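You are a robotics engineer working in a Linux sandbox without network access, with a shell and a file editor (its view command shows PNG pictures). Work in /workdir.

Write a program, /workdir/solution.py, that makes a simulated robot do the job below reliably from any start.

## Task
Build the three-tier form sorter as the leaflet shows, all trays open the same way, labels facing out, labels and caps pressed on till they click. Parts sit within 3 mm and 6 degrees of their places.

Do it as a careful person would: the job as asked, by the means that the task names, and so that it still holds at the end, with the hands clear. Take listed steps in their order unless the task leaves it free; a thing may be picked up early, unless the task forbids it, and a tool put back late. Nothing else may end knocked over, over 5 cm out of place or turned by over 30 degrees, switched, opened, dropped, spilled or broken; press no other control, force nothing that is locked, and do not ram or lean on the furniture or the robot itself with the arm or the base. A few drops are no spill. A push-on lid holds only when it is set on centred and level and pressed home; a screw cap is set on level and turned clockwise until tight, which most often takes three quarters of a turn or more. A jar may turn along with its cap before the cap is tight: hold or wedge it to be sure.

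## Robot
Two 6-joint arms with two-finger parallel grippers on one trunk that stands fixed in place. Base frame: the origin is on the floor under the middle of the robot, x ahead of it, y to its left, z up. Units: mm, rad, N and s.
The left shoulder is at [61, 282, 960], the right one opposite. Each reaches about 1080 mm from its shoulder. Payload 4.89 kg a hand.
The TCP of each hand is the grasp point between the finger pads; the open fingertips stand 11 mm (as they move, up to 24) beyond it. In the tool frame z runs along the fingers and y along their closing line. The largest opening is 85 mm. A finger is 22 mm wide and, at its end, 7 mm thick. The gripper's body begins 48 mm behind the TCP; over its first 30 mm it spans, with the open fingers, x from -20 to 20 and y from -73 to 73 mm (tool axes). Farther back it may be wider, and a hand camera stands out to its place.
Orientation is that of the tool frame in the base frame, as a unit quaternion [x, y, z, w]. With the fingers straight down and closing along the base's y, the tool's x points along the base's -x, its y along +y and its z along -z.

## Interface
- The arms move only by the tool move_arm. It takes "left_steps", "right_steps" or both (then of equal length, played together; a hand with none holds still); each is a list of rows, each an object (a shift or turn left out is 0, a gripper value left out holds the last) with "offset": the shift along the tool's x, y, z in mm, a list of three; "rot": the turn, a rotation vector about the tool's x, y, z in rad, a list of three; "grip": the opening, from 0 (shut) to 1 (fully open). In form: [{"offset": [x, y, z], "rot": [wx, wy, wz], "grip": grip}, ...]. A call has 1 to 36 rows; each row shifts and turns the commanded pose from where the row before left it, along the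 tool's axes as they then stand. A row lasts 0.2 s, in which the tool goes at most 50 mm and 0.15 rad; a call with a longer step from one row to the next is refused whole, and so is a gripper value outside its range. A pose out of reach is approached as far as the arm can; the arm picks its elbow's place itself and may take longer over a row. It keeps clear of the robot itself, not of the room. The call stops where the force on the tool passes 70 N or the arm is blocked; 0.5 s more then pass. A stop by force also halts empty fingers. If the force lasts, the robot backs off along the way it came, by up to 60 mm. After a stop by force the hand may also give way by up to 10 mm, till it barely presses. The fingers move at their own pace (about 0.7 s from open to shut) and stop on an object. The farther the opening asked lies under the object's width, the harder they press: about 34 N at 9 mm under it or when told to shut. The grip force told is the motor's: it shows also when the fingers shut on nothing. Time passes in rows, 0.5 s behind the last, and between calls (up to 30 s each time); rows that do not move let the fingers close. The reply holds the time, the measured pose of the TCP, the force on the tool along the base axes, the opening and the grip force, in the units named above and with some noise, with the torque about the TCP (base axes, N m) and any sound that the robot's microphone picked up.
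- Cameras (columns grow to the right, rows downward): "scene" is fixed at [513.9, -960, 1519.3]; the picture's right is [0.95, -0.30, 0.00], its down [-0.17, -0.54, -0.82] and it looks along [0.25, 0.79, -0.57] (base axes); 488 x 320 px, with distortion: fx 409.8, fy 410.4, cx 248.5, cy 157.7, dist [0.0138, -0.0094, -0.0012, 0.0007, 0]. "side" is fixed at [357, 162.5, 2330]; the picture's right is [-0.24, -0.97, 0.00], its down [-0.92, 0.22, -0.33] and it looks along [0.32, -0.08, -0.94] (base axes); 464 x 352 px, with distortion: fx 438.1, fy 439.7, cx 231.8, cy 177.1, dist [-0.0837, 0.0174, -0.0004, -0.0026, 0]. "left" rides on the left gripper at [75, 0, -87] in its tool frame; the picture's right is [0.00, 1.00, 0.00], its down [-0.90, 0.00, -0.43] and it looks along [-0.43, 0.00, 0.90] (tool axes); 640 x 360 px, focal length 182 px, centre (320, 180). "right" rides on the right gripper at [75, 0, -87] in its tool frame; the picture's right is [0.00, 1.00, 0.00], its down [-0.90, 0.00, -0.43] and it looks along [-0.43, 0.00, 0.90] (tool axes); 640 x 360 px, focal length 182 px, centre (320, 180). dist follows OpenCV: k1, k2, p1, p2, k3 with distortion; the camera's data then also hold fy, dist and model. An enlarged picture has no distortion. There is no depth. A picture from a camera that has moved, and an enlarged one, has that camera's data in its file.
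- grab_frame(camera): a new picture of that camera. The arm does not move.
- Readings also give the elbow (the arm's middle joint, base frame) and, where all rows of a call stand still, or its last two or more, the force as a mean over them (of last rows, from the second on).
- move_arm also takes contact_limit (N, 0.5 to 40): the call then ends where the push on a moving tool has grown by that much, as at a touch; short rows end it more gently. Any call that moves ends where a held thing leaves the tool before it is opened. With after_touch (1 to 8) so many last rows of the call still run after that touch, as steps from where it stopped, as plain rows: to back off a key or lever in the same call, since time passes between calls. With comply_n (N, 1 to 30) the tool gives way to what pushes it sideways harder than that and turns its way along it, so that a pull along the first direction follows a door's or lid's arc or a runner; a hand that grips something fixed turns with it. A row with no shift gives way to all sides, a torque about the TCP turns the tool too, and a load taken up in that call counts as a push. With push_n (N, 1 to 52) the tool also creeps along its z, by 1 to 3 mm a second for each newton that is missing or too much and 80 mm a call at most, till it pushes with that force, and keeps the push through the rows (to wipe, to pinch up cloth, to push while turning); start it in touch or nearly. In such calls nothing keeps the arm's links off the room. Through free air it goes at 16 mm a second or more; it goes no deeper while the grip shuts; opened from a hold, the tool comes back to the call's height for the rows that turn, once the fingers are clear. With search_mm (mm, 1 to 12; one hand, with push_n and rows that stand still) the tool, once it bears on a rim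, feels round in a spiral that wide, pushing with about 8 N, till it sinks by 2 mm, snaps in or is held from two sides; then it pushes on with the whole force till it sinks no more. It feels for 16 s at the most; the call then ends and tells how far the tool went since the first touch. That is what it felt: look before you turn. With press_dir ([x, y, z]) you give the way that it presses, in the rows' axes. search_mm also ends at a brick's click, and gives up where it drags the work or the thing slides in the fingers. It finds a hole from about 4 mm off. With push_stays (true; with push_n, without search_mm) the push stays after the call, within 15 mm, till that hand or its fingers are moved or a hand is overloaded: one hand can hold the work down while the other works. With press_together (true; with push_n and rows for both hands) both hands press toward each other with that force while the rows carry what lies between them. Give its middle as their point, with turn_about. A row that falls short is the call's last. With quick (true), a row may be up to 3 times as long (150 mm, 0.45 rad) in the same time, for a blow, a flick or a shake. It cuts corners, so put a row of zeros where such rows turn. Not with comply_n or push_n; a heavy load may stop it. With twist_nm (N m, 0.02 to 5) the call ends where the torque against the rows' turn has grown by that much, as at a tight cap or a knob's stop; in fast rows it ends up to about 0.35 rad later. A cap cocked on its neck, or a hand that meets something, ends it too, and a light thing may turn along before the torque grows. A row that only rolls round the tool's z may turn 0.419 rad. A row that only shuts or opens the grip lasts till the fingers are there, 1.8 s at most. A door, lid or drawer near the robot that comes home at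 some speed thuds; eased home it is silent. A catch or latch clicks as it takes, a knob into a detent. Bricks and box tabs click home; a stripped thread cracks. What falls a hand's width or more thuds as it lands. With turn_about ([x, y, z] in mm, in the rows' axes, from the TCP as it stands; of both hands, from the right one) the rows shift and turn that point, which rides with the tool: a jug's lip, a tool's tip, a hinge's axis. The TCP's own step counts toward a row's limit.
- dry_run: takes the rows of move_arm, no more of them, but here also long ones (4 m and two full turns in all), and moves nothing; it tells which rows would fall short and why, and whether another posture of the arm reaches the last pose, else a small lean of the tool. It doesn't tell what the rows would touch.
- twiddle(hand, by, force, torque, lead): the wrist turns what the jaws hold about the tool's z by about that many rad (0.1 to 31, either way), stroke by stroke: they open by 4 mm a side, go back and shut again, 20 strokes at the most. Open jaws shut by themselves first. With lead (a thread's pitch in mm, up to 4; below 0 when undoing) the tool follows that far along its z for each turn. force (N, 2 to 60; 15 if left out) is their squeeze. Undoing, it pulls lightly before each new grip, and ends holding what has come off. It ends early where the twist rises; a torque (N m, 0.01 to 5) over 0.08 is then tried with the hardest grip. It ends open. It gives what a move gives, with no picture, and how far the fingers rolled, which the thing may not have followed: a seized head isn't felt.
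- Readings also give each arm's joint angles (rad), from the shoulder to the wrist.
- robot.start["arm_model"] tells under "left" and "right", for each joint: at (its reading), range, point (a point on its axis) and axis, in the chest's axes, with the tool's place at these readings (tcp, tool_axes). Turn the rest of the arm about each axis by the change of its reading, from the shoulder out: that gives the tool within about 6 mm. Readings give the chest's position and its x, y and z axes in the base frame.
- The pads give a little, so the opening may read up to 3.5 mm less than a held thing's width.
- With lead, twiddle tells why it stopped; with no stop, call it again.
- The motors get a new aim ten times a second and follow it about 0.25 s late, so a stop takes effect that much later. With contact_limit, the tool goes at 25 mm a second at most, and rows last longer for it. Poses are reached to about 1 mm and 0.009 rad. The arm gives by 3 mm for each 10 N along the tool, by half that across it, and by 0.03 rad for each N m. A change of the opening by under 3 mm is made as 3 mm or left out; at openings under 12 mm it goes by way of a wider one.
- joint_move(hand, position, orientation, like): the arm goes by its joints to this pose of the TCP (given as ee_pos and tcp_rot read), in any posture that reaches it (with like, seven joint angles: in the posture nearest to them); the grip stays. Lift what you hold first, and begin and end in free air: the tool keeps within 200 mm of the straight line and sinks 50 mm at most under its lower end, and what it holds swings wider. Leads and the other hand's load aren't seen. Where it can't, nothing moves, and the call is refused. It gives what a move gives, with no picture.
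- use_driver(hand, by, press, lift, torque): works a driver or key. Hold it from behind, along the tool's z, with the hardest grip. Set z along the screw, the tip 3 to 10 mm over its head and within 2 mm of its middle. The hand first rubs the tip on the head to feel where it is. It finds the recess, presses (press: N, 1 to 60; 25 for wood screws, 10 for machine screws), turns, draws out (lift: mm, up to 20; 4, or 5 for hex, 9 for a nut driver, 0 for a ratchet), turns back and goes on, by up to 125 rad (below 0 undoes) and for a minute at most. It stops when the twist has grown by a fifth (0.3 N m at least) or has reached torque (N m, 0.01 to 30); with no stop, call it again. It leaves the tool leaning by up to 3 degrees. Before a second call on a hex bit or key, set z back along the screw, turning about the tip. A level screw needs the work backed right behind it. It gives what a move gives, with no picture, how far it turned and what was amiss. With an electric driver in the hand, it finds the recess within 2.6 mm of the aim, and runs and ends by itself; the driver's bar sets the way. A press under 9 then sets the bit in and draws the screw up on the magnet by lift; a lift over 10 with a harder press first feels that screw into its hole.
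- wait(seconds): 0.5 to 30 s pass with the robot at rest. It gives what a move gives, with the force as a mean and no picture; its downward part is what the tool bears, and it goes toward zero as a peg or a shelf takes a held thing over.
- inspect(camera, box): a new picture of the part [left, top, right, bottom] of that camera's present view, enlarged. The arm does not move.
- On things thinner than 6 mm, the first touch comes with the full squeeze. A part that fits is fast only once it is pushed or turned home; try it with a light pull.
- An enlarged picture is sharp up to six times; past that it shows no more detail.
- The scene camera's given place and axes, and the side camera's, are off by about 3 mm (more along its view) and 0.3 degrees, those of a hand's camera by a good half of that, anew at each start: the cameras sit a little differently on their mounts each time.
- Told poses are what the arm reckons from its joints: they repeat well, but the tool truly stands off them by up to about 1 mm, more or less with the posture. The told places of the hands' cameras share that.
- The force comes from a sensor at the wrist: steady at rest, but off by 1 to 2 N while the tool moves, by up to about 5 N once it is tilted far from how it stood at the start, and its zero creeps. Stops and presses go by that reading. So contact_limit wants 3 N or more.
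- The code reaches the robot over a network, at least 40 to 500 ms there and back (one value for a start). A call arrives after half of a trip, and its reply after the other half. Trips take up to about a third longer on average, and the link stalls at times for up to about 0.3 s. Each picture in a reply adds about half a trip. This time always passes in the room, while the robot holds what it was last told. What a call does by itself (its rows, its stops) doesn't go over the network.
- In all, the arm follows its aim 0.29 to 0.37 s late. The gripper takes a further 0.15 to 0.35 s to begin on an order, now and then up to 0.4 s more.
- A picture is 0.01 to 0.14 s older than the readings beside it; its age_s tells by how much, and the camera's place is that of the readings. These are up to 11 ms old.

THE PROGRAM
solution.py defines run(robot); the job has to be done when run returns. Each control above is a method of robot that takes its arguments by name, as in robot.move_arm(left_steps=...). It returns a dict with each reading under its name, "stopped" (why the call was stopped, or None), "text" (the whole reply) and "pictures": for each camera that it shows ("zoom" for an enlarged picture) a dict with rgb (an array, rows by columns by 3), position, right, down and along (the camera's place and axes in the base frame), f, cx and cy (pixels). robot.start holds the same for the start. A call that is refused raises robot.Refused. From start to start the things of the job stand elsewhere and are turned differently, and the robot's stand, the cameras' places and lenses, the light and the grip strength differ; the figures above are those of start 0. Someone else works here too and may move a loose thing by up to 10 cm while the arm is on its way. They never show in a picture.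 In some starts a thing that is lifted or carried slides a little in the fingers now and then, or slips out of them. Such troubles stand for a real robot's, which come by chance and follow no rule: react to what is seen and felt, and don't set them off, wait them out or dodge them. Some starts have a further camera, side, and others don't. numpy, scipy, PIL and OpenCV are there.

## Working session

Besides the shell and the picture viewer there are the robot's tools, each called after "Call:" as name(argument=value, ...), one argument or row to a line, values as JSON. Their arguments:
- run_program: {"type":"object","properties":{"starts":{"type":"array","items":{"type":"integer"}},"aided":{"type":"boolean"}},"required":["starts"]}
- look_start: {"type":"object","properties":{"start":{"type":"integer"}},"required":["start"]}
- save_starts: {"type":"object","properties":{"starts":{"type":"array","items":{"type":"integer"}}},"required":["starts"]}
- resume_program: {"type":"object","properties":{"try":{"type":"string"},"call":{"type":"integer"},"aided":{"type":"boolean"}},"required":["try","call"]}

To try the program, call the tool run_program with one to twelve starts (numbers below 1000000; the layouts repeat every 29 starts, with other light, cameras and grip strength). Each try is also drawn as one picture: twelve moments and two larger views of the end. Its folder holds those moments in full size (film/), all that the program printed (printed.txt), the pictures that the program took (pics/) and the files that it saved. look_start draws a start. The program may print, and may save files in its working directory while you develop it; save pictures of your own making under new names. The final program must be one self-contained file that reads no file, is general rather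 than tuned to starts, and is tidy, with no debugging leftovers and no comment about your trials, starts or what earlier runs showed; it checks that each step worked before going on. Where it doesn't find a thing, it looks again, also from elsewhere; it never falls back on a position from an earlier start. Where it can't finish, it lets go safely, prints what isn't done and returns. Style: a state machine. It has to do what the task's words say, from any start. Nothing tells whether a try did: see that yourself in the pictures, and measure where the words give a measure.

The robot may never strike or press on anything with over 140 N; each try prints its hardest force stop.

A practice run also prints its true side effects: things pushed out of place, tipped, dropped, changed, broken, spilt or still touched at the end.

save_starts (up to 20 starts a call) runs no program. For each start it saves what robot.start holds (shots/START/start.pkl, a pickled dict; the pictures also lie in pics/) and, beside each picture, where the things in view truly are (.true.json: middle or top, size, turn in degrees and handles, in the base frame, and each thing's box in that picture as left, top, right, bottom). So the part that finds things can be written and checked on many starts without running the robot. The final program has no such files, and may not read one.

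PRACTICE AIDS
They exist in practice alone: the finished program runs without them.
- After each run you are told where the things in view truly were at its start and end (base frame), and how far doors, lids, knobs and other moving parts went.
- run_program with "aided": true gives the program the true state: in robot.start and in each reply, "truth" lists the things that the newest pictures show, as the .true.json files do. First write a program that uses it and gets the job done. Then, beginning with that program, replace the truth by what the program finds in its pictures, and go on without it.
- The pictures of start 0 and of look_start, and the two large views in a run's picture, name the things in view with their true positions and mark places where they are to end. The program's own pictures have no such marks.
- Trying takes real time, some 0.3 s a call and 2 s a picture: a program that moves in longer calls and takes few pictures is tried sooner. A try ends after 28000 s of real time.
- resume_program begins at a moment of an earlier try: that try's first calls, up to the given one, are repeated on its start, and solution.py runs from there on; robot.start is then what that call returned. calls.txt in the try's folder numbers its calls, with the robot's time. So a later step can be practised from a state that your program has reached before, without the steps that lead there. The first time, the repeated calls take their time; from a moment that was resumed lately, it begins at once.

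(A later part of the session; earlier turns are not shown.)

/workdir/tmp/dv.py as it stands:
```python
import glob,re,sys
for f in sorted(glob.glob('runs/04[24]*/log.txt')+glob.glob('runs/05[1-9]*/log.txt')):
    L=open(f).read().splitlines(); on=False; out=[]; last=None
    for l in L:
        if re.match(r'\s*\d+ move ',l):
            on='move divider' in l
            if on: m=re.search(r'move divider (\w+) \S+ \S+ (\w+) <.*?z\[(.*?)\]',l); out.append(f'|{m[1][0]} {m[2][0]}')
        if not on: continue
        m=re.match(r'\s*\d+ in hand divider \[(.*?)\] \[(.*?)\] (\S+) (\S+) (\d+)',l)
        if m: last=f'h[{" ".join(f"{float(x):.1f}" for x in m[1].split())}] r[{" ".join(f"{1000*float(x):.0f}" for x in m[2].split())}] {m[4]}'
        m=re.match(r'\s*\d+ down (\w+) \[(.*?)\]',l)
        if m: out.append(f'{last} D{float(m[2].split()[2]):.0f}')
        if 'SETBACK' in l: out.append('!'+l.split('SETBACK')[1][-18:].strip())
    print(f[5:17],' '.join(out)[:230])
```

Call:
run_program(
  starts=[177,178,179,180,181,182,183,184,185,186,187,188],
)

```text
start 177: the program ran to its end; ended at 1198 s after 559 calls; force stops 0; side effects: none; picture: runs/053_start177/film.png
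truly, at the start (base frame, mm): blue form tray middle [857.0, 70.0, 758.0], turned -94.0 degrees; riser middle [729.0, 453.0, 784.0], turned -90.0 degrees; riser middle [718.0, -311.0, 784.0], turned -93.0 degrees; riser middle [775.0, 452.0, 784.0], turned -90.0 degrees; riser middle [959.0, 452.0, 784.0], turned -90.0 degrees; green form tray middle [843.0, 302.0, 766.0], turned -90.0 degrees; riser middle [764.0, -314.0, 784.0], turned -93.0 degrees; riser middle [821.0, 452.0, 784.0], turned -90.0 degrees; riser middle [947.0, -325.0, 784.0], turned -93.0 degrees; riser middle [810.0, -317.0, 784.0], turned -93.0 degrees; red form tray middle [841.0, -168.0, 766.0], turned -93.0 degrees; divider middle [830.0, -368.0, 768.0], turned -3.0 degrees; blue label clip middle [1060.0, 425.0, 746.0], turned -20.0 degrees; green label clip middle [760.0, 537.0, 752.0], turned 68.0 degrees; red label clip middle [959.0, 515.0, 754.0], turned -89.0 degrees; corner cap middle [924.0, 491.0, 757.0], turned -146.0 degrees
truly, at the end (base frame, mm): blue form tray middle [858.0, 70.0, 758.0], turned -95.0 degrees; riser middle [777.0, 168.0, 872.0], turned 165.0 degrees; riser middle [762.0, -14.0, 872.0], turned 5.0 degrees; riser middle [776.0, 168.0, 796.0], turned 125.0 degrees; riser middle [955.0, 153.0, 796.0], turned 166.0 degrees; green form tray middle [858.0, 70.0, 834.0], turned -95.0 degrees; riser middle [761.0, -14.0, 796.0], turned -35.0 degrees; riser middle [956.0, 153.0, 872.0], turned 46.0 degrees; riser middle [941.0, -28.0, 796.0], turned -115.0 degrees; riser middle [941.0, -29.0, 872.0], turned -175.0 degrees; red form tray middle [859.0, 69.0, 910.0], turned -95.0 degrees; divider middle [929.0, 65.0, 916.0], turned 85.0 degrees; blue label clip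 middle [743.0, 79.0, 766.0], turned -95.0 degrees; green label clip middle [744.0, 79.0, 842.0], turned -95.0 degrees; red label clip middle [745.0, 78.0, 918.0], turned -95.0 degrees; corner cap middle [956.0, 153.0, 931.0], turned 104.0 degrees
Done: blue label
Done: rear left riser on the blue tray
Done: rear right riser on the blue tray
Done: front left riser on the blue tray
Done: front right riser on the blue tray
Done: green tray
Done: green label
Done: rear left riser on the green tray
Done: rear right riser on the green tray
Done: front left riser on the green tray
Done: front right riser on the green tray
Done: red tray
Done: divider
Done: red label
Done: rear left cap on the red tray
Done: rear right cap on the red tray
Done: front left cap on the red tray
Done: front right cap on the red tray
The sorter is built.

start 178: the program ran to its end; ended at 1155 s after 524 calls; force stops 0; side effects: none; picture: runs/053_start178/film.png
truly, at the start (base frame, mm): blue form tray middle [849.0, 73.0, 758.0], turned -89.0 degrees; riser middle [668.0, 447.0, 784.0], turned -85.0 degrees; riser middle [725.0, -317.0, 784.0], turned -85.0 degrees; riser middle [714.0, 451.0, 784.0], turned -85.0 degrees; riser middle [897.0, 467.0, 784.0], turned -85.0 degrees; green form tray middle [795.0, 307.0, 766.0], turned -85.0 degrees; riser middle [771.0, -313.0, 784.0], turned -85.0 degrees; riser middle [760.0, 455.0, 784.0], turned -85.0 degrees; riser middle [954.0, -298.0, 784.0], turned -85.0 degrees; riser middle [817.0, -309.0, 784.0], turned -85.0 degrees; red form tray middle [827.0, -158.0, 766.0], turned -85.0 degrees; divider middle [843.0, -357.0, 768.0], turned 5.0 degrees; blue label clip middle [1072.0, 452.0, 746.0], turned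 -16.0 degrees; green label clip middle [878.0, 560.0, 750.0], turned -28.0 degrees; red label clip middle [658.0, 535.0, 751.0], turned 55.0 degrees; corner cap middle [806.0, 459.0, 767.0], turned -175.0 degrees
truly, at the end (base frame, mm): blue form tray middle [849.0, 72.0, 758.0], turned -89.0 degrees; riser middle [759.0, 161.0, 872.0], turned 171.0 degrees; riser middle [761.0, -21.0, 872.0], turned -89.0 degrees; riser middle [939.0, 164.0, 872.0], turned 51.0 degrees; riser middle [938.0, 164.0, 796.0], turned 151.0 degrees; green form tray middle [850.0, 72.0, 834.0], turned -89.0 degrees; riser middle [761.0, -20.0, 796.0], turned -89.0 degrees; riser middle [759.0, 162.0, 796.0], turned -148.0 degrees; riser middle [941.0, -18.0, 796.0], turned -90.0 degrees; riser middle [941.0, -19.0, 872.0], turned -149.0 degrees; red form tray middle [850.0, 71.0, 910.0], turned -89.0 degrees; divider middle [919.0, 72.0, 916.0], turned 91.0 degrees; blue label clip middle [735.0, 71.0, 766.0], turned -89.0 degrees; green label clip middle [735.0, 70.0, 842.0], turned -89.0 degrees; red label clip middle [735.0, 70.0, 918.0], turned -89.0 degrees; corner cap middle [939.0, 164.0, 931.0], turned 160.0 degrees
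Done: blue label
Done: rear left riser on the blue tray
Done: rear right riser on the blue tray
Done: front left riser on the blue tray
Done: front right riser on the blue tray
Done: green tray
Done: green label
Done: rear left riser on the green tray
Done: rear right riser on the green tray
Done: front left riser on the green tray
Done: front right riser on the green tray
Done: red tray
Done: divider
Done: red label
Done: rear left cap on the red tray
Done: rear right cap on the red tray
Done: front left cap on the red tray
Done: front right cap on the red tray
The sorter is built.

start 179: the program ran to its end; ended at 1166 s after 544 calls; force stops 0; side effects: none; picture: runs/053_start179/film.png
truly, at the start (base frame, mm): blue form tray middle [787.0, 52.0, 758.0], turned -83.0 degrees; riser middle [644.0, 425.0, 784.0], turned -85.0 degrees; riser middle [713.0, -342.0, 784.0], turned -85.0 degrees; riser middle [690.0, 429.0, 784.0], turned -85.0 degrees; riser middle [874.0, 446.0, 784.0], turned -85.0 degrees; green form tray middle [773.0, 301.0, 766.0], turned -79.0 degrees; riser middle [759.0, -338.0, 784.0], turned -85.0 degrees; riser middle [736.0, 433.0, 784.0], turned -85.0 degrees; riser middle [942.0, -321.0, 784.0], turned -85.0 degrees; riser middle [805.0, -334.0, 784.0], turned -85.0 degrees; red form tray middle [814.0, -182.0, 766.0], turned -85.0 degrees; divider middle [832.0, -381.0, 768.0], turned 5.0 degrees; blue label clip middle [844.0, 493.0, 758.0], turned 5.0 degrees; green label clip middle [624.0, 514.0, 751.0], turned 115.0 degrees; red label clip middle [707.0, 509.0, 754.0], turned 84.0 degrees; corner cap middle [951.0, 292.0, 749.0], turned -131.0 degrees
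truly, at the end (base frame, mm): blue form tray middle [788.0, 52.0, 758.0], turned -83.0 degrees; riser middle [690.0, 132.0, 872.0], turned 177.0 degrees; riser middle [710.0, -48.0, 796.0], turned -24.0 degrees; riser middle [689.0, 132.0, 796.0], turned -143.0 degrees; riser middle [868.0, 153.0, 796.0], turned -22.0 degrees; green form tray middle [789.0, 52.0, 834.0], turned -83.0 degrees; riser middle [711.0, -49.0, 872.0], turned 17.0 degrees; riser middle [868.0, 153.0, 872.0], turned -164.0 degrees; riser middle [889.0, -28.0, 796.0], turned -62.0 degrees; riser middle [890.0, -27.0, 872.0], turned 77.0 degrees; red form tray middle [790.0, 52.0, 910.0], turned -83.0 degrees; divider middle [859.0, 60.0, 916.0], turned 97.0 degrees; blue label clip middle [674.0, 39.0, 766.0], turned -83.0 degrees; green label clip middle [675.0, 39.0, 842.0], turned -83.0 degrees; red label clip middle [676.0, 38.0, 918.0], turned -83.0 degrees; corner cap middle [711.0, -49.0, 931.0], turned -102.0 degrees
Done: blue label
Done: rear left riser on the blue tray
Done: rear right riser on the blue tray
Done: front left riser on the blue tray
Done: front right riser on the blue tray
Done: green tray
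Done: green label
Done: rear left riser on the green tray
Done: rear right riser on the green tray
Done: front left riser on the green tray
Done: front right riser on the green tray
Done: red tray
Done: divider
Done: red label
Done: rear left cap on the red tray
Done: rear right cap on the red tray
Done: front left cap on the red tray
Done: front right cap on the red tray
The sorter is built.

start 180: the program ran to its end; ended at 1419 s after 648 calls; force stops 0; side effects: none; picture: runs/053_start180/film.png
truly, at the start (base frame, mm): blue form tray middle [823.0, -32.0, 758.0], turned -92.0 degrees; riser middle [695.0, 362.0, 784.0], turned -90.0 degrees; riser middle [683.0, -411.0, 784.0], turned -91.0 degrees; riser middle [741.0, 362.0, 784.0], turned -90.0 degrees; riser middle [925.0, 361.0, 784.0], turned -90.0 degrees; green form tray middle [810.0, 211.0, 766.0], turned -90.0 degrees; riser middle [729.0, -411.0, 784.0], turned -91.0 degrees; riser middle [787.0, 362.0, 784.0], turned -90.0 degrees; riser middle [913.0, -415.0, 784.0], turned -91.0 degrees; riser middle [775.0, -412.0, 784.0], turned -91.0 degrees; red form tray middle [801.0, -263.0, 766.0], turned -91.0 degrees; divider middle [798.0, -463.0, 768.0], turned -1.0 degrees; blue label clip middle [1009.0, 271.0, 746.0], turned 42.0 degrees; green label clip middle [900.0, 443.0, 753.0], turned -139.0 degrees; red label clip middle [735.0, 410.0, 754.0], turned -66.0 degrees; corner cap middle [878.0, 393.0, 757.0], turned -115.0 degrees
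truly, at the end (base frame, mm): blue form tray middle [823.0, -31.0, 758.0], turned -92.0 degrees; riser middle [738.0, 63.0, 872.0], turned 148.0 degrees; riser middle [731.0, -119.0, 872.0], turned 8.0 degrees; riser middle [737.0, 63.0, 796.0], turned 107.0 degrees; riser middle [917.0, 56.0, 796.0], turned 147.0 degrees; green form tray middle [824.0, -31.0, 834.0], turned -92.0 degrees; riser middle [730.0, -119.0, 796.0], turned -33.0 degrees; riser middle [917.0, 56.0, 872.0], turned 68.0 degrees; riser middle [910.0, -126.0, 796.0], turned -73.0 degrees; riser middle [910.0, -125.0, 872.0], turned 147.0 degrees; red form tray middle [824.0, -31.0, 910.0], turned -92.0 degrees; divider middle [894.0, -33.0, 916.0], turned -92.0 degrees; blue label clip middle [708.0, -27.0, 766.0], turned -92.0 degrees; green label clip middle [709.0, -27.0, 842.0], turned -92.0 degrees; red label clip middle [709.0, -27.0, 918.0], turned -92.0 degrees; corner cap middle [738.0, 63.0, 931.0], turned 106.0 degrees
Done: blue label
Done: rear left riser on the blue tray
Done: rear right riser on the blue tray
Done: front left riser on the blue tray
Done: front right riser on the blue tray
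Done: green tray
Done: green label
Done: rear left riser on the green tray
Done: rear right riser on the green tray
Done: front left riser on the green tray
Done: front right riser on the green tray
Done: red tray
Done: divider
Done: red label
Setback: the left arm fell short: stopped in row 11 (left hand): the held thing left the tool; the commanded pose is now the measured one
The cap has slipped out of the left hand
Done: rear left cap on the red tray
Setback: the right arm fell short: stopped in row 11 (right hand): the held thing left the tool; the commanded pose is now the measured one
The cap has slipped out of the right hand
Done: rear right cap on the red tray
Done: front left cap on the red tray
Done: front right cap on the red tray
The sorter is built.

start 181: the program ran to its end; ended at 1404 s after 632 calls; force stops 0; side effects: none; picture: runs/053_start181/film.png
truly, at the start (base frame, mm): blue form tray middle [843.0, -8.0, 758.0], turned -88.0 degrees; riser middle [718.0, 381.0, 784.0], turned -91.0 degrees; riser middle [744.0, -414.0, 784.0], turned -86.0 degrees; riser middle [764.0, 380.0, 784.0], turned -91.0 degrees; riser middle [948.0, 378.0, 784.0], turned -91.0 degrees; green form tray middle [831.0, 229.0, 766.0], turned -91.0 degrees; riser middle [790.0, -411.0, 784.0], turned -86.0 degrees; riser middle [810.0, 380.0, 784.0], turned -91.0 degrees; riser middle [974.0, -400.0, 784.0], turned -86.0 degrees; riser middle [836.0, -408.0, 784.0], turned -86.0 degrees; red form tray middle [850.0, -257.0, 766.0], turned -86.0 degrees; divider middle [862.0, -457.0, 768.0], turned 4.0 degrees; blue label clip middle [1084.0, 366.0, 746.0], turned 25.0 degrees; green label clip middle [865.0, 461.0, 751.0], turned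 177.0 degrees; red label clip middle [707.0, 426.0, 754.0], turned 25.0 degrees; corner cap middle [1013.0, 347.0, 749.0], turned 38.0 degrees
truly, at the end (base frame, mm): blue form tray middle [843.0, -8.0, 758.0], turned -88.0 degrees; riser middle [751.0, 80.0, 872.0], turned 132.0 degrees; riser middle [757.0, -101.0, 796.0], turned -29.0 degrees; riser middle [751.0, 80.0, 796.0], turned -148.0 degrees; riser middle [931.0, 86.0, 796.0], turned 154.0 degrees; green form tray middle [844.0, -8.0, 834.0], turned -88.0 degrees; riser middle [757.0, -102.0, 872.0], turned 12.0 degrees; riser middle [931.0, 86.0, 872.0], turned 72.0 degrees; riser middle [936.0, -96.0, 796.0], turned -88.0 degrees; riser middle [937.0, -96.0, 872.0], turned 151.0 degrees; red form tray middle [844.0, -8.0, 910.0], turned -88.0 degrees; divider middle [914.0, -5.0, 916.0], turned 92.0 degrees; blue label clip middle [729.0, -11.0, 766.0], turned -88.0 degrees; green label clip middle [729.0, -12.0, 842.0], turned -88.0 degrees; red label clip middle [729.0, -11.0, 918.0], turned -88.0 degrees; corner cap middle [931.0, 86.0, 931.0], turned 94.0 degrees
Setback: the blue label was not gripped as meant
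Setback: the left arm fell short: stopped in row 18 (left hand): the held thing left the tool; the commanded pose is now the measured one
The blue label has slipped out of the left hand
Done: blue label
Done: rear left riser on the blue tray
Done: rear right riser on the blue tray
Done: front left riser on the blue tray
Done: front right riser on the blue tray
Done: green tray
Done: green label
Done: rear left riser on the green tray
Done: rear right riser on the green tray
Done: front left riser on the green tray
Done: front right riser on the green tray
Done: red tray
Done: divider
Done: red label
Done: rear left cap on the red tray
Done: rear right cap on the red tray
Done: front left cap on the red tray
Done: front right cap on the red tray
The sorter is built.

start 182: the program ran to its end; ended at 1034 s after 561 calls; force stops 0; side effects: none; picture: runs/053_start182/film.png
truly, at the start (base frame, mm): blue form tray middle [808.0, -33.0, 758.0], turned -96.0 degrees; riser middle [671.0, 361.0, 784.0], turned -93.0 degrees; riser middle [668.0, -449.0, 784.0], turned -83.0 degrees; riser middle [716.0, 359.0, 784.0], turned -93.0 degrees; riser middle [900.0, 349.0, 784.0], turned -93.0 degrees; green form tray middle [777.0, 205.0, 766.0], turned -93.0 degrees; riser middle [713.0, -444.0, 784.0], turned -83.0 degrees; riser middle [762.0, 356.0, 784.0], turned -93.0 degrees; riser middle [896.0, -422.0, 784.0], turned -83.0 degrees; riser middle [759.0, -438.0, 784.0], turned -83.0 degrees; red form tray middle [764.0, -287.0, 766.0], turned -83.0 degrees; divider middle [788.0, -485.0, 768.0], turned 7.0 degrees; blue label clip middle [1038.0, 262.0, 746.0], turned 97.0 degrees; green label clip middle [674.0, 430.0, 754.0],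 turned 1.0 degrees; red label clip middle [788.0, 405.0, 758.0], turned -3.0 degrees; corner cap middle [956.0, 232.0, 749.0], turned 94.0 degrees
truly, at the end (base frame, mm): blue form tray middle [809.0, -33.0, 758.0], turned -95.0 degrees; riser middle [730.0, 66.0, 872.0], turned 165.0 degrees; riser middle [712.0, -115.0, 872.0], turned 5.0 degrees; riser middle [729.0, 66.0, 796.0], turned -155.0 degrees; riser middle [908.0, 49.0, 796.0], turned 147.0 degrees; green form tray middle [810.0, -33.0, 834.0], turned -95.0 degrees; riser middle [712.0, -115.0, 796.0], turned -40.0 degrees; riser middle [891.0, -132.0, 796.0], turned -115.0 degrees; riser middle [892.0, -132.0, 872.0], turned -155.0 degrees; red form tray middle [810.0, -33.0, 910.0], turned -95.0 degrees; divider middle [880.0, -39.0, 916.0], turned -95.0 degrees; blue label clip middle [695.0, -22.0, 766.0], turned -95.0 degrees; green label clip middle [696.0, -22.0, 842.0], turned -96.0 degrees; red label clip middle [696.0, -23.0, 918.0], turned -95.0 degrees; corner cap middle [713.0, -116.0, 931.0], turned -163.0 degrees; corner cap middle [892.0, -132.0, 931.0], turned -6.0 degrees
Done: blue label
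Done: rear left riser on the blue tray
Done: rear right riser on the blue tray
Done: front left riser on the blue tray
Setback: the right arm fell short: stopped in row 4 (right hand): the held thing left the tool; the commanded pose is now the measured one
The riser has slipped out of the right hand
Done: front right riser on the blue tray
Done: green tray
Done: green label
Done: rear left riser on the green tray
Done: rear right riser on the green tray
Done: front left riser on the green tray
Done: front right riser on the green tray
Done: red tray
Done: divider
Done: red label
Done: rear left cap on the red tray
Done: rear right cap on the red tray
Done: front left cap on the red tray
Done: front right cap on the red tray
The sorter is built.

start 183: the program ran to its end; ended at 1043 s after 539 calls; force stops 0; side effects: none; picture: runs/053_start183/film.png
truly, at the start (base frame, mm): blue form tray middle [831.0, -102.0, 758.0], turned -86.0 degrees; riser middle [715.0, 300.0, 784.0], turned -94.0 degrees; riser middle [650.0, -493.0, 784.0], turned -90.0 degrees; riser middle [761.0, 296.0, 784.0], turned -94.0 degrees; riser middle [945.0, 283.0, 784.0], turned -94.0 degrees; green form tray middle [819.0, 142.0, 766.0], turned -94.0 degrees; riser middle [696.0, -493.0, 784.0], turned -90.0 degrees; riser middle [807.0, 293.0, 784.0], turned -94.0 degrees; riser middle [880.0, -494.0, 784.0], turned -90.0 degrees; riser middle [742.0, -493.0, 784.0], turned -90.0 degrees; red form tray middle [765.0, -343.0, 766.0], turned -90.0 degrees; divider middle [764.0, -543.0, 768.0], turned 0.0 degrees; blue label clip middle [1058.0, 214.0, 746.0], turned -98.0 degrees; green label clip middle [766.0, 360.0, 754.0], turned 39.0 degrees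; red label clip middle [686.0, 383.0, 746.0], turned 38.0 degrees; corner cap middle [893.0, 257.0, 757.0], turned -167.0 degrees
truly, at the end (base frame, mm): blue form tray middle [833.0, -102.0, 758.0], turned -86.0 degrees; riser middle [737.0, -17.0, 796.0], turned 33.0 degrees; riser middle [749.0, -199.0, 872.0], turned -126.0 degrees; riser middle [738.0, -17.0, 872.0], turned -107.0 degrees; riser middle [917.0, -5.0, 796.0], turned 154.0 degrees; green form tray middle [833.0, -102.0, 834.0], turned -86.0 degrees; riser middle [929.0, -187.0, 872.0], turned 153.0 degrees; riser middle [917.0, -6.0, 872.0], turned 73.0 degrees; riser middle [928.0, -187.0, 796.0], turned 34.0 degrees; riser middle [750.0, -199.0, 796.0], turned -47.0 degrees; red form tray middle [833.0, -102.0, 910.0], turned -86.0 degrees; divider middle [903.0, -97.0, 916.0], turned -86.0 degrees; blue label clip middle [718.0, -109.0, 766.0], turned -86.0 degrees; green label clip middle [719.0, -109.0, 842.0], turned -86.0 degrees; red label clip middle [719.0, -109.0, 918.0], turned -87.0 degrees; corner cap middle [918.0, -6.0, 931.0], turned 112.0 degrees
Done: blue label
Done: rear left riser on the blue tray
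Done: rear right riser on the blue tray
Done: front left riser on the blue tray
Done: front right riser on the blue tray
Done: green tray
Done: green label
Done: rear left riser on the green tray
Done: rear right riser on the green tray
Done: front left riser on the green tray
Done: front right riser on the green tray
Done: red tray
Done: divider
Done: red label
Done: rear left cap on the red tray
Done: rear right cap on the red tray
Done: front left cap on the red tray
Done: front right cap on the red tray
The sorter is built.

start 184: the program ran to its end; ended at 1081 s after 545 calls; force stops 0; side effects: none; picture: runs/053_start184/film.png
truly, at the start (base frame, mm): blue form tray middle [832.0, -6.0, 758.0], turned -89.0 degrees; riser middle [723.0, 408.0, 784.0], turned -94.0 degrees; riser middle [701.0, -383.0, 784.0], turned -92.0 degrees; riser middle [769.0, 406.0, 784.0], turned -94.0 degrees; riser middle [952.0, 394.0, 784.0], turned -94.0 degrees; green form tray middle [827.0, 251.0, 766.0], turned -94.0 degrees; riser middle [747.0, -385.0, 784.0], turned -92.0 degrees; riser middle [814.0, 403.0, 784.0], turned -94.0 degrees; riser middle [931.0, -393.0, 784.0], turned -92.0 degrees; riser middle [793.0, -387.0, 784.0], turned -92.0 degrees; red form tray middle [822.0, -238.0, 766.0], turned -92.0 degrees; divider middle [814.0, -438.0, 768.0], turned -2.0 degrees; blue label clip middle [1077.0, 300.0, 746.0], turned -107.0 degrees; green label clip middle [772.0, 466.0, 754.0], turned -34.0 degrees; red label clip middle [879.0, 464.0, 754.0], turned 80.0 degrees; corner cap middle [995.0, 410.0, 749.0], turned -150.0 degrees
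truly, at the end (base frame, mm): blue form tray middle [832.0, -6.0, 758.0], turned -89.0 degrees; riser middle [741.0, 83.0, 796.0], turned -148.0 degrees; riser middle [745.0, -99.0, 872.0], turned -29.0 degrees; riser middle [742.0, 83.0, 872.0], turned 148.0 degrees; riser middle [921.0, 86.0, 796.0], turned 153.0 degrees; green form tray middle [833.0, -6.0, 834.0], turned -89.0 degrees; riser middle [745.0, -99.0, 796.0], turned -29.0 degrees; riser middle [921.0, 86.0, 872.0], turned 70.0 degrees; riser middle [924.0, -96.0, 796.0], turned -69.0 degrees; riser middle [925.0, -96.0, 872.0], turned 132.0 degrees; red form tray middle [833.0, -7.0, 910.0], turned -89.0 degrees; divider middle [903.0, -6.0, 916.0], turned 91.0 degrees; blue label clip middle [718.0, -8.0, 766.0], turned -89.0 degrees; green label clip middle [718.0, -8.0, 842.0], turned -89.0 degrees; red label clip middle [718.0, -9.0, 918.0], turned -89.0 degrees; corner cap middle [742.0, 83.0, 931.0], turned 109.0 degrees
Done: blue label
Done: rear left riser on the blue tray
Done: rear right riser on the blue tray
Done: front left riser on the blue tray
Done: front right riser on the blue tray
Done: green tray
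Done: green label
Done: rear left riser on the green tray
Done: rear right riser on the green tray
Done: front left riser on the green tray
Done: front right riser on the green tray
Done: red tray
Done: divider
Done: red label
Done: rear left cap on the red tray
Done: rear right cap on the red tray
Done: front left cap on the red tray
Done: front right cap on the red tray
The sorter is built.

start 185: the program ran to its end; ended at 1023 s after 507 calls; force stops 0; side effects: none; picture: runs/053_start185/film.png
truly, at the start (base frame, mm): blue form tray middle [807.0, 130.0, 758.0], turned -86.0 degrees; riser middle [640.0, 518.0, 784.0], turned -90.0 degrees; riser middle [690.0, -263.0, 784.0], turned -85.0 degrees; riser middle [686.0, 518.0, 784.0], turned -90.0 degrees; riser middle [870.0, 519.0, 784.0], turned -90.0 degrees; green form tray middle [756.0, 368.0, 766.0], turned -90.0 degrees; riser middle [735.0, -260.0, 784.0], turned -85.0 degrees; riser middle [732.0, 518.0, 784.0], turned -90.0 degrees; riser middle [919.0, -244.0, 784.0], turned -85.0 degrees; riser middle [781.0, -256.0, 784.0], turned -85.0 degrees; red form tray middle [791.0, -104.0, 766.0], turned -85.0 degrees; divider middle [808.0, -304.0, 768.0], turned 5.0 degrees; blue label clip middle [869.0, 570.0, 754.0], turned -153.0 degrees; green label clip middle [808.0, 599.0, 753.0], turned 86.0 degrees; red label clip middle [755.0, 568.0, 758.0], turned 0.0 degrees; corner cap middle [968.0, 471.0, 749.0], turned 34.0 degrees
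truly, at the end (base frame, mm): blue form tray middle [808.0, 131.0, 758.0], turned -86.0 degrees; riser middle [714.0, 216.0, 872.0], turned -166.0 degrees; riser middle [725.0, 34.0, 872.0], turned -106.0 degrees; riser middle [893.0, 228.0, 872.0], turned 113.0 degrees; riser middle [893.0, 227.0, 796.0], turned 153.0 degrees; green form tray middle [809.0, 131.0, 834.0], turned -86.0 degrees; riser middle [725.0, 34.0, 796.0], turned -147.0 degrees; riser middle [713.0, 216.0, 796.0], turned -126.0 degrees; riser middle [904.0, 46.0, 796.0], turned -86.0 degrees; riser middle [905.0, 46.0, 872.0], turned -167.0 degrees; red form tray middle [809.0, 131.0, 910.0], turned -86.0 degrees; divider middle [879.0, 136.0, 916.0], turned -86.0 degrees; blue label clip middle [694.0, 123.0, 766.0], turned -86.0 degrees; green label clip middle [695.0, 124.0, 842.0], turned -86.0 degrees; red label clip middle [695.0, 123.0, 918.0], turned -86.0 degrees; corner cap middle [714.0, 216.0, 931.0], turned 29.0 degrees
Done: blue label
Done: rear left riser on the blue tray
Done: rear right riser on the blue tray
Done: front left riser on the blue tray
Done: front right riser on the blue tray
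Done: green tray
Done: green label
Done: rear left riser on the green tray
Done: rear right riser on the green tray
Done: front left riser on the green tray
Done: front right riser on the green tray
Done: red tray
Done: divider
Done: red label
Done: rear left cap on the red tray
Done: rear right cap on the red tray
Done: front left cap on the red tray
Done: front right cap on the red tray
The sorter is built.

start 186: the program ran to its end; ended at 1410 s after 601 calls; force stops 0; side effects: none; picture: runs/053_start186/film.png
truly, at the start (base frame, mm): blue form tray middle [858.0, 0.0, 758.0], turned -94.0 degrees; riser middle [739.0, 398.0, 784.0], turned -95.0 degrees; riser middle [687.0, -374.0, 784.0], turned -91.0 degrees; riser middle [785.0, 394.0, 784.0], turned -95.0 degrees; riser middle [968.0, 377.0, 784.0], turned -95.0 degrees; green form tray middle [840.0, 238.0, 766.0], turned -95.0 degrees; riser middle [733.0, -375.0, 784.0], turned -91.0 degrees; riser middle [830.0, 389.0, 784.0], turned -95.0 degrees; riser middle [917.0, -379.0, 784.0], turned -91.0 degrees; riser middle [779.0, -376.0, 784.0], turned -91.0 degrees; red form tray middle [805.0, -226.0, 766.0], turned -91.0 degrees; divider middle [801.0, -426.0, 768.0], turned -1.0 degrees; blue label clip middle [947.0, 429.0, 758.0], turned -5.0 degrees; green label clip middle [729.0, 454.0, 754.0], turned -42.0 degrees; red label clip middle [858.0, 437.0, 758.0], turned -5.0 degrees; corner cap middle [876.0, 385.0, 767.0], turned 175.0 degrees
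truly, at the end (base frame, mm): blue form tray middle [857.0, 0.0, 758.0], turned -94.0 degrees; riser middle [774.0, 97.0, 872.0], turned -173.0 degrees; riser middle [762.0, -85.0, 872.0], turned 5.0 degrees; riser middle [774.0, 97.0, 796.0], turned -153.0 degrees; riser middle [953.0, 85.0, 796.0], turned 167.0 degrees; green form tray middle [857.0, 0.0, 834.0], turned -94.0 degrees; riser middle [941.0, -97.0, 872.0], turned 126.0 degrees; riser middle [954.0, 85.0, 872.0], turned -134.0 degrees; riser middle [941.0, -97.0, 796.0], turned -73.0 degrees; riser middle [762.0, -84.0, 796.0], turned -35.0 degrees; red form tray middle [857.0, 0.0, 910.0], turned -94.0 degrees; divider middle [928.0, -5.0, 916.0], turned 86.0 degrees; blue label clip middle [742.0, 8.0, 766.0], turned -94.0 degrees; green label clip middle [743.0, 8.0, 842.0], turned -94.0 degrees; red label clip middle [743.0, 7.0, 918.0], turned -94.0 degrees; corner cap middle [953.0, 85.0, 931.0], turned 77.0 degrees
Done: blue label
Done: rear left riser on the blue tray
Done: rear right riser on the blue tray
Done: front left riser on the blue tray
Done: front right riser on the blue tray
Done: green tray
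Setback: the left arm fell short: stopped in row 21 (left hand): the held thing left the tool; the commanded pose is now the measured one
The green label has slipped out of the left hand
Done: green label
Done: rear left riser on the green tray
Done: rear right riser on the green tray
Done: front left riser on the green tray
Done: front right riser on the green tray
Done: red tray
Done: divider
Done: red label
Done: rear left cap on the red tray
Done: rear right cap on the red tray
Done: front left cap on the red tray
Done: front right cap on the red tray
The sorter is built.

start 187: the program ran to its end; ended at 1072 s after 566 calls; force stops 0; side effects: none; picture: runs/053_start187/film.png
truly, at the start (base frame, mm): blue form tray middle [803.0, 27.0, 758.0], turned -93.0 degrees; riser middle [661.0, 406.0, 784.0], turned -87.0 degrees; riser middle [702.0, -363.0, 784.0], turned -89.0 degrees; riser middle [707.0, 408.0, 784.0], turned -87.0 degrees; riser middle [891.0, 416.0, 784.0], turned -87.0 degrees; green form tray middle [782.0, 261.0, 766.0], turned -87.0 degrees; riser middle [748.0, -362.0, 784.0], turned -89.0 degrees; riser middle [753.0, 410.0, 784.0], turned -87.0 degrees; riser middle [932.0, -357.0, 784.0], turned -89.0 degrees; riser middle [794.0, -361.0, 784.0], turned -89.0 degrees; red form tray middle [813.0, -210.0, 766.0], turned -89.0 degrees; divider middle [818.0, -410.0, 768.0], turned 1.0 degrees; blue label clip middle [1008.0, 450.0, 746.0], turned -56.0 degrees; green label clip middle [855.0, 487.0, 754.0], turned 121.0 degrees; red label clip middle [707.0, 494.0, 751.0], turned -158.0 degrees; corner cap middle [793.0, 382.0, 757.0], turned -78.0 degrees
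truly, at the end (base frame, mm): blue form tray middle [803.0, 27.0, 758.0], turned -93.0 degrees; riser middle [719.0, 123.0, 872.0], turned 166.0 degrees; riser middle [709.0, -59.0, 796.0], turned 67.0 degrees; riser middle [719.0, 123.0, 796.0], turned -151.0 degrees; riser middle [898.0, 113.0, 796.0], turned -33.0 degrees; green form tray middle [803.0, 26.0, 834.0], turned -93.0 degrees; riser middle [708.0, -59.0, 872.0], turned 27.0 degrees; riser middle [898.0, 112.0, 872.0], turned 47.0 degrees; riser middle [888.0, -69.0, 796.0], turned -73.0 degrees; riser middle [888.0, -69.0, 872.0], turned 147.0 degrees; red form tray middle [803.0, 26.0, 910.0], turned -93.0 degrees; divider middle [873.0, 23.0, 916.0], turned 87.0 degrees; blue label clip middle [689.0, 33.0, 766.0], turned -93.0 degrees; green label clip middle [689.0, 33.0, 842.0], turned -94.0 degrees; red label clip middle [689.0, 33.0, 918.0], turned -94.0 degrees; corner cap middle [899.0, 112.0, 931.0], turned 103.0 degrees
Done: blue label
Done: rear left riser on the blue tray
Done: rear right riser on the blue tray
Done: front left riser on the blue tray
Done: front right riser on the blue tray
Done: green tray
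Done: green label
Done: rear left riser on the green tray
Done: rear right riser on the green tray
Done: front left riser on the green tray
Done: front right riser on the green tray
Done: red tray
Done: divider
Done: red label
Done: rear left cap on the red tray
Done: rear right cap on the red tray
Done: front left cap on the red tray
Done: front right cap on the red tray
The sorter is built.

start 188: the program ran to its end; ended at 1439 s after 689 calls; force stops 0; side effects: none; picture: runs/053_start188/film.png
truly, at the start (base frame, mm): blue form tray middle [818.0, 1.0, 758.0], turned -89.0 degrees; riser middle [673.0, 383.0, 784.0], turned -90.0 degrees; riser middle [681.0, -375.0, 784.0], turned -93.0 degrees; riser middle [719.0, 383.0, 784.0], turned -90.0 degrees; riser middle [903.0, 382.0, 784.0], turned -90.0 degrees; green form tray middle [787.0, 232.0, 766.0], turned -90.0 degrees; riser middle [727.0, -378.0, 784.0], turned -93.0 degrees; riser middle [765.0, 383.0, 784.0], turned -90.0 degrees; riser middle [911.0, -387.0, 784.0], turned -93.0 degrees; riser middle [773.0, -380.0, 784.0], turned -93.0 degrees; red form tray middle [803.0, -231.0, 766.0], turned -93.0 degrees; divider middle [793.0, -431.0, 768.0], turned -3.0 degrees; blue label clip middle [1068.0, 283.0, 746.0], turned -140.0 degrees; green label clip middle [637.0, 462.0, 751.0], turned 115.0 degrees; red label clip middle [732.0, 438.0, 754.0], turned 24.0 degrees; corner cap middle [956.0, 227.0, 749.0], turned -49.0 degrees
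truly, at the end (base frame, mm): blue form tray middle [817.0, 1.0, 758.0], turned -88.0 degrees; riser middle [726.0, 88.0, 872.0], turned 152.0 degrees; riser middle [732.0, -93.0, 872.0], turned 12.0 degrees; riser middle [725.0, 89.0, 796.0], turned 111.0 degrees; riser middle [905.0, 94.0, 796.0], turned 151.0 degrees; green form tray middle [818.0, 0.0, 834.0], turned -88.0 degrees; riser middle [731.0, -93.0, 796.0], turned -30.0 degrees; riser middle [905.0, 94.0, 872.0], turned 32.0 degrees; riser middle [911.0, -88.0, 796.0], turned -68.0 degrees; riser middle [912.0, -87.0, 872.0], turned 72.0 degrees; red form tray middle [819.0, 0.0, 910.0], turned -88.0 degrees; divider middle [889.0, 4.0, 916.0], turned -88.0 degrees; blue label clip middle [703.0, -3.0, 766.0], turned -88.0 degrees; green label clip middle [703.0, -3.0, 842.0], turned -88.0 degrees; red label clip middle [704.0, -4.0, 918.0], turned -88.0 degrees; corner cap middle [732.0, -94.0, 931.0], turned 130.0 degrees
Done: blue label
Done: rear left riser on the blue tray
Done: rear right riser on the blue tray
Done: front left riser on the blue tray
Done: front right riser on the blue tray
Setback: the left arm fell short: stopped in row 4 (left hand): the held thing left the tool; the commanded pose is now the measured one
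The green tray has slipped out of the left hand
Done: green tray
Done: green label
Done: rear left riser on the green tray
Done: rear right riser on the green tray
Done: front left riser on the green tray
Done: front right riser on the green tray
Done: red tray
Done: divider
Setback: the left arm fell short: stopped in row 4 (left hand): the held thing left the tool; the commanded pose is now the measured one
The red label has slipped out of the left hand
Done: red label
Done: rear left cap on the red tray
Done: rear right cap on the red tray
Done: front left cap on the red tray
Done: front right cap on the red tray
The sorter is built.
```

```bash
cd /workdir && cp old/final_046.py solution.py
```

```text
(no output)
```

```bash
cd /workdir && cmp solution.py old/final_046.py; python3 tmp/dv.py | grep "^053"; for r in runs/053_start*; do echo -n "$(grep -c "'snap'" $r/log.txt) "; done; echo; n=$(grep -n "not gripped" runs/053_start181/log.txt | head -1 | cut -d: -f1); sed -n "$((n-8)),$((n+22))p" runs/053_start181/log.txt | grep -v "== " | cut -c1-190;  n=$(grep -n "not gripped" runs/051_start166/log.txt | head -1 | cut -d: -f1); sed -n "$((n-8)),$((n+1))p" runs/051_start166/log.txt | grep -v "== " | cut -c1-190
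```

```text
053_start177 |r T h[-0.1 -0.2 0.3] r[-0 -9 -1] 0.93 D0
053_start178 |r T h[-0.0 -0.0 0.4] r[-1 12 0] 0.87 D-1
053_start179 |r T h[-0.1 0.1 0.2] r[-5 -8 2] 0.93 D1
053_start180 |r T h[-0.1 -0.4 0.8] r[3 15 -0] 0.95 D0
053_start181 |r T h[0.1 -0.2 -0.4] r[-5 -1 -1] 0.94 D-0
053_start182 |r T h[-0.1 -0.6 -3.6] r[2 -65 2] 0.94 D0
053_start183 |r T h[0.1 -0.9 0.3] r[-2 7 -0] 0.96 D0
053_start184 |r T h[0.1 0.0 0.4] r[-0 -8 2] 0.89 D0
053_start185 |l T h[-0.1 0.7 -0.8] r[0 -5 -2] 0.93 D1
053_start186 |r T h[0.0 0.1 -1.8] r[2 31 0] 0.94 D1
053_start187 |r T h[-0.1 -0.2 0.1] r[-0 -5 -3] 0.93 D0
053_start188 |r T h[-0.1 -0.4 -0.4] r[6 37 2] 0.78 D-1
7 7 7 7 7 7 7 7 7 7 7 7 
  36 at home blue label [0.0 0.0 0.0] 0.00 0
  36 recognised blue label <1083.9 365.8 748.0 x[ 0.   -0.01  1.  ] z[ 0.42 -0.91 -0.01]> 2.78 0.57 True False
  36 plan blue label 3.31 16.32 inf 2.32
  36 move blue label left 3.31 19.60 False <1064.5 356.5 773.5 x[0.76 0.34 0.56] z[ 0.5   0.24 -0.83]> <765.2 258.6 756.8 x[-0.  0.  1.] z[ 0.52 -0.86  0.  ]>
  38 refit blue label [-0.4 0.3 -0.0] [-0.0 0.0 -0.002] 0.98 64 1.00
  41 gripped False [0.1 0.6 0.3] [-0.0 0.004 -0.005] 0.00 [0.2 -0.3 0.6]
  43 SETBACK the blue label was not gripped as meant 
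  47 refit blue tray [-1.0 0.2 -0.1] [-0.0 0.0 -0.001] 0.78 981 1.00
  47 refit green tray [-1.5 0.0 -0.2] [0.0 0.0 -0.0] 0.85 1049 1.00
  47 refit red tray [-0.6 0.2 -0.1] [-0.0 0.0 -0.0] 0.75 1154 1.00
  47 shoved [-0.2 -0.6 -0.0] 0.80 0.82 397
  47 shoved [-2.0 -0.2 -0.0] 0.79 0.77 413
  55 at home blue label [0.0 0.0 0.0] 0.00 0
  55 recognised blue label <1047.0 310.0 745.8 x[ 0. -0.  1.] z[ 0.44 -0.9  -0.  ]> 2.72 0.41 True False
  61 at home blue label [0.0 0.0 0.0] 0.00 0
  61 recognised blue label <1046.3 310.8 747.9 x[ 0.01 -0.    1.  ] z[ 0.43 -0.9  -0.01]> 2.73 0.50 True False
  61 sighting cap 3 [1088.7 266.8 748.5]
  61 recognised cap <1015.6 349.0 751.6 x[-0.01 -0.01 -1.  ] z[ 0.78  0.62 -0.01]> 2.44 0.26 False False
  61 plan blue label 2.95 15.73 inf 2.41
  61 move blue label left 2.95 19.60 False <1031.8 303.7 774.4 x[0.84 0.4  0.38] z[ 0.34  0.17 -0.93]> <765.2 258.6 756.8 x[-0.  0.  1.] z[ 0.52 -0.86  0.  ]>
  63 refit blue label [0.3 -0.0 -0.0] [0.0 -0.001 -0.0] 0.99 67 1.00
  66 gripped False [0.7 -0.1 -0.1] [-0.002 0.004 0.002] 19.90 [0.6 0.2 0.4]
  69 in hand blue label [1.0 0.7 0.1] [0.002 0.004 -0.004] 0.92 0.92 57
 376 at home red label [0.0 0.0 0.0] 0.00 0
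 376 recognised red label <792.8 432.5 753.8 x[0. 0. 1.] z[ 0.3   0.95 -0.  ]> 2.94 0.89 True False
 376 plan red label 2.61 13.51 inf 2.27
 376 move red label left 2.61 57.60 False <791.5 428.5 775.1 x[0.3  0.93 0.2 ] z[ 0.06  0.19 -0.98]> <778.5 283.5 753.8 x[0. 0. 1.] z[-0.89 -0.45  0.  ]>
 378 refit red label [-0.0 -0.6 -0.2] [-0.002 0.001 -0.001] 0.66 97 1.00
 381 gripped False [0.6 -0.3 0.4] [0.003 0.001 0.001] 0.00 [0.9 -1.4 21.5]
 384 SETBACK the red label was not gripped as meant 
```

View /workdir/runs/053_start188/film.png

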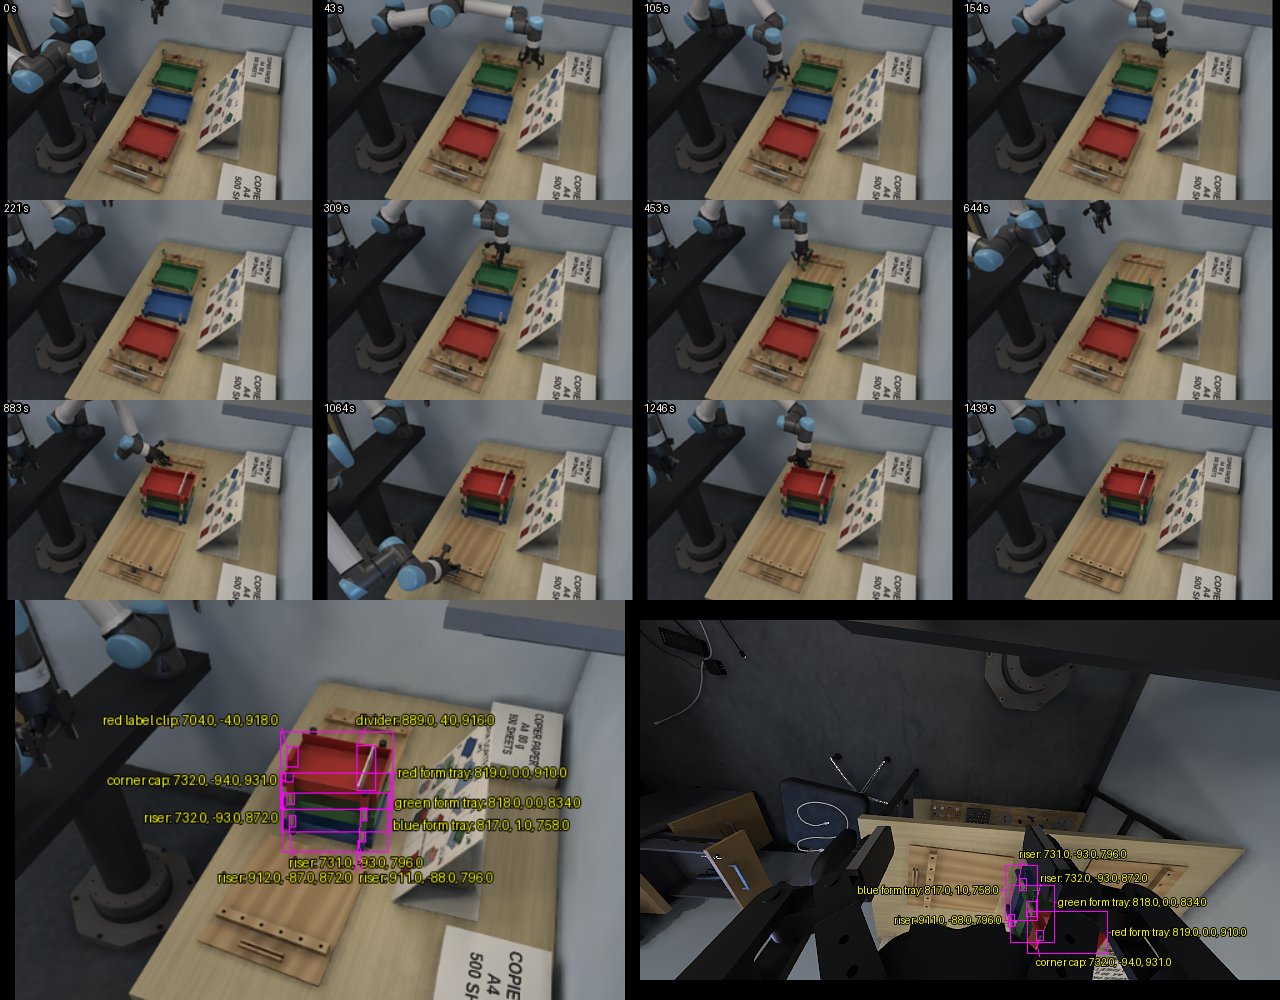

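```bash
cd /workdir && python3 mkfinal.py | head -3 && cp solution.py old/final_054.py && cp -r dev old/dev_054 && diff old/final_046.py solution.py
```

```text
2739 lines, longest 119

unused in _plane {'self'}
1293a1294,1300
>         self.clicked = False
> 
>     def release(self):
>         """Notes that the load has left the hand, and whether it clicked while it was held; gives it."""
>         part, self.load = self.load, None
>         part.clicked = self.clicked
>         return part
1706c1713,1716
<         """How shut fingertips may bear on a cornered part and draw it out: arm, pose and way; or None."""
---
>         """How shut fingertips may bear on a cornered part and draw it out: arm, pose and way; or None.
> 
>         Where they can't get at its middle, they bear on it nearer to the end that is to lead.
>         """
1709,1714c1719,1728
<         for lead in (0, 4, 8):
<             column = middle + np.arange(40, -1, -0.5)[:, None] * Z
<             top = column[np.argmax(part.shape.distance(apply(inverse(part.pose), column)) < 0)]
<             found = self.pressing(top + lead * way, bodies)
<             if found is not None:
<                 return (*found, way)
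---
>         column = middle + np.arange(40, -1, -0.5)[:, None] * Z
>         top = column[np.argmax(part.shape.distance(apply(inverse(part.pose), column)) < 0)]
>         axis = Z if part.shape.round else Y
>         ahead, end = part.pose[:3, :3] @ axis, part.shape.most @ axis - 3
>         ahead *= math.copysign(1, ahead @ way)
>         for along, lead in itertools.product(np.arange(0, end, 8) if abs(ahead[2]) < 0.5 else [0], (0, 4, 8)):
>             if not along or along + lead * ahead @ way < end:
>                 found = self.pressing(top + along * ahead + lead * way, bodies)
>                 if found is not None:
>                     return (*found, way)
2538c2552,2555
<         """Finds the seat with the camera that sees the part. A tray hides it, so it is held aside."""
---
>         """Finds the seat with the camera that sees the part. A tray hides it, so it is held aside.
> 
>         That camera sees the divider only edge on, so the other one helps.
>         """
2544c2561
<         found = self.eyes.line_up(arm, support, self.count["tries"] > 0)
---
>         found = self.eyes.line_up(arm, support, self.count["tries"] > 0 or part is self.bench.divider)
2560d2576
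<         arm.clicked = False
2568c2584
<         part.clicked, self.felt_home = arm.clicked, abs(height()) < 2.5 and not may_pivot
---
>         self.felt_home = abs(height()) < 2.5 and not may_pivot
2606c2622,2623
<         part, arm.load = arm.load, None
---
>         """Opens the fingers and draws them up. A part may still click home meanwhile."""
>         part = arm.release()
2608a2626
>         part.clicked |= arm.clicked
2675c2693
<                     part, arm.load = arm.load, None
---
>                     part = arm.release()
```

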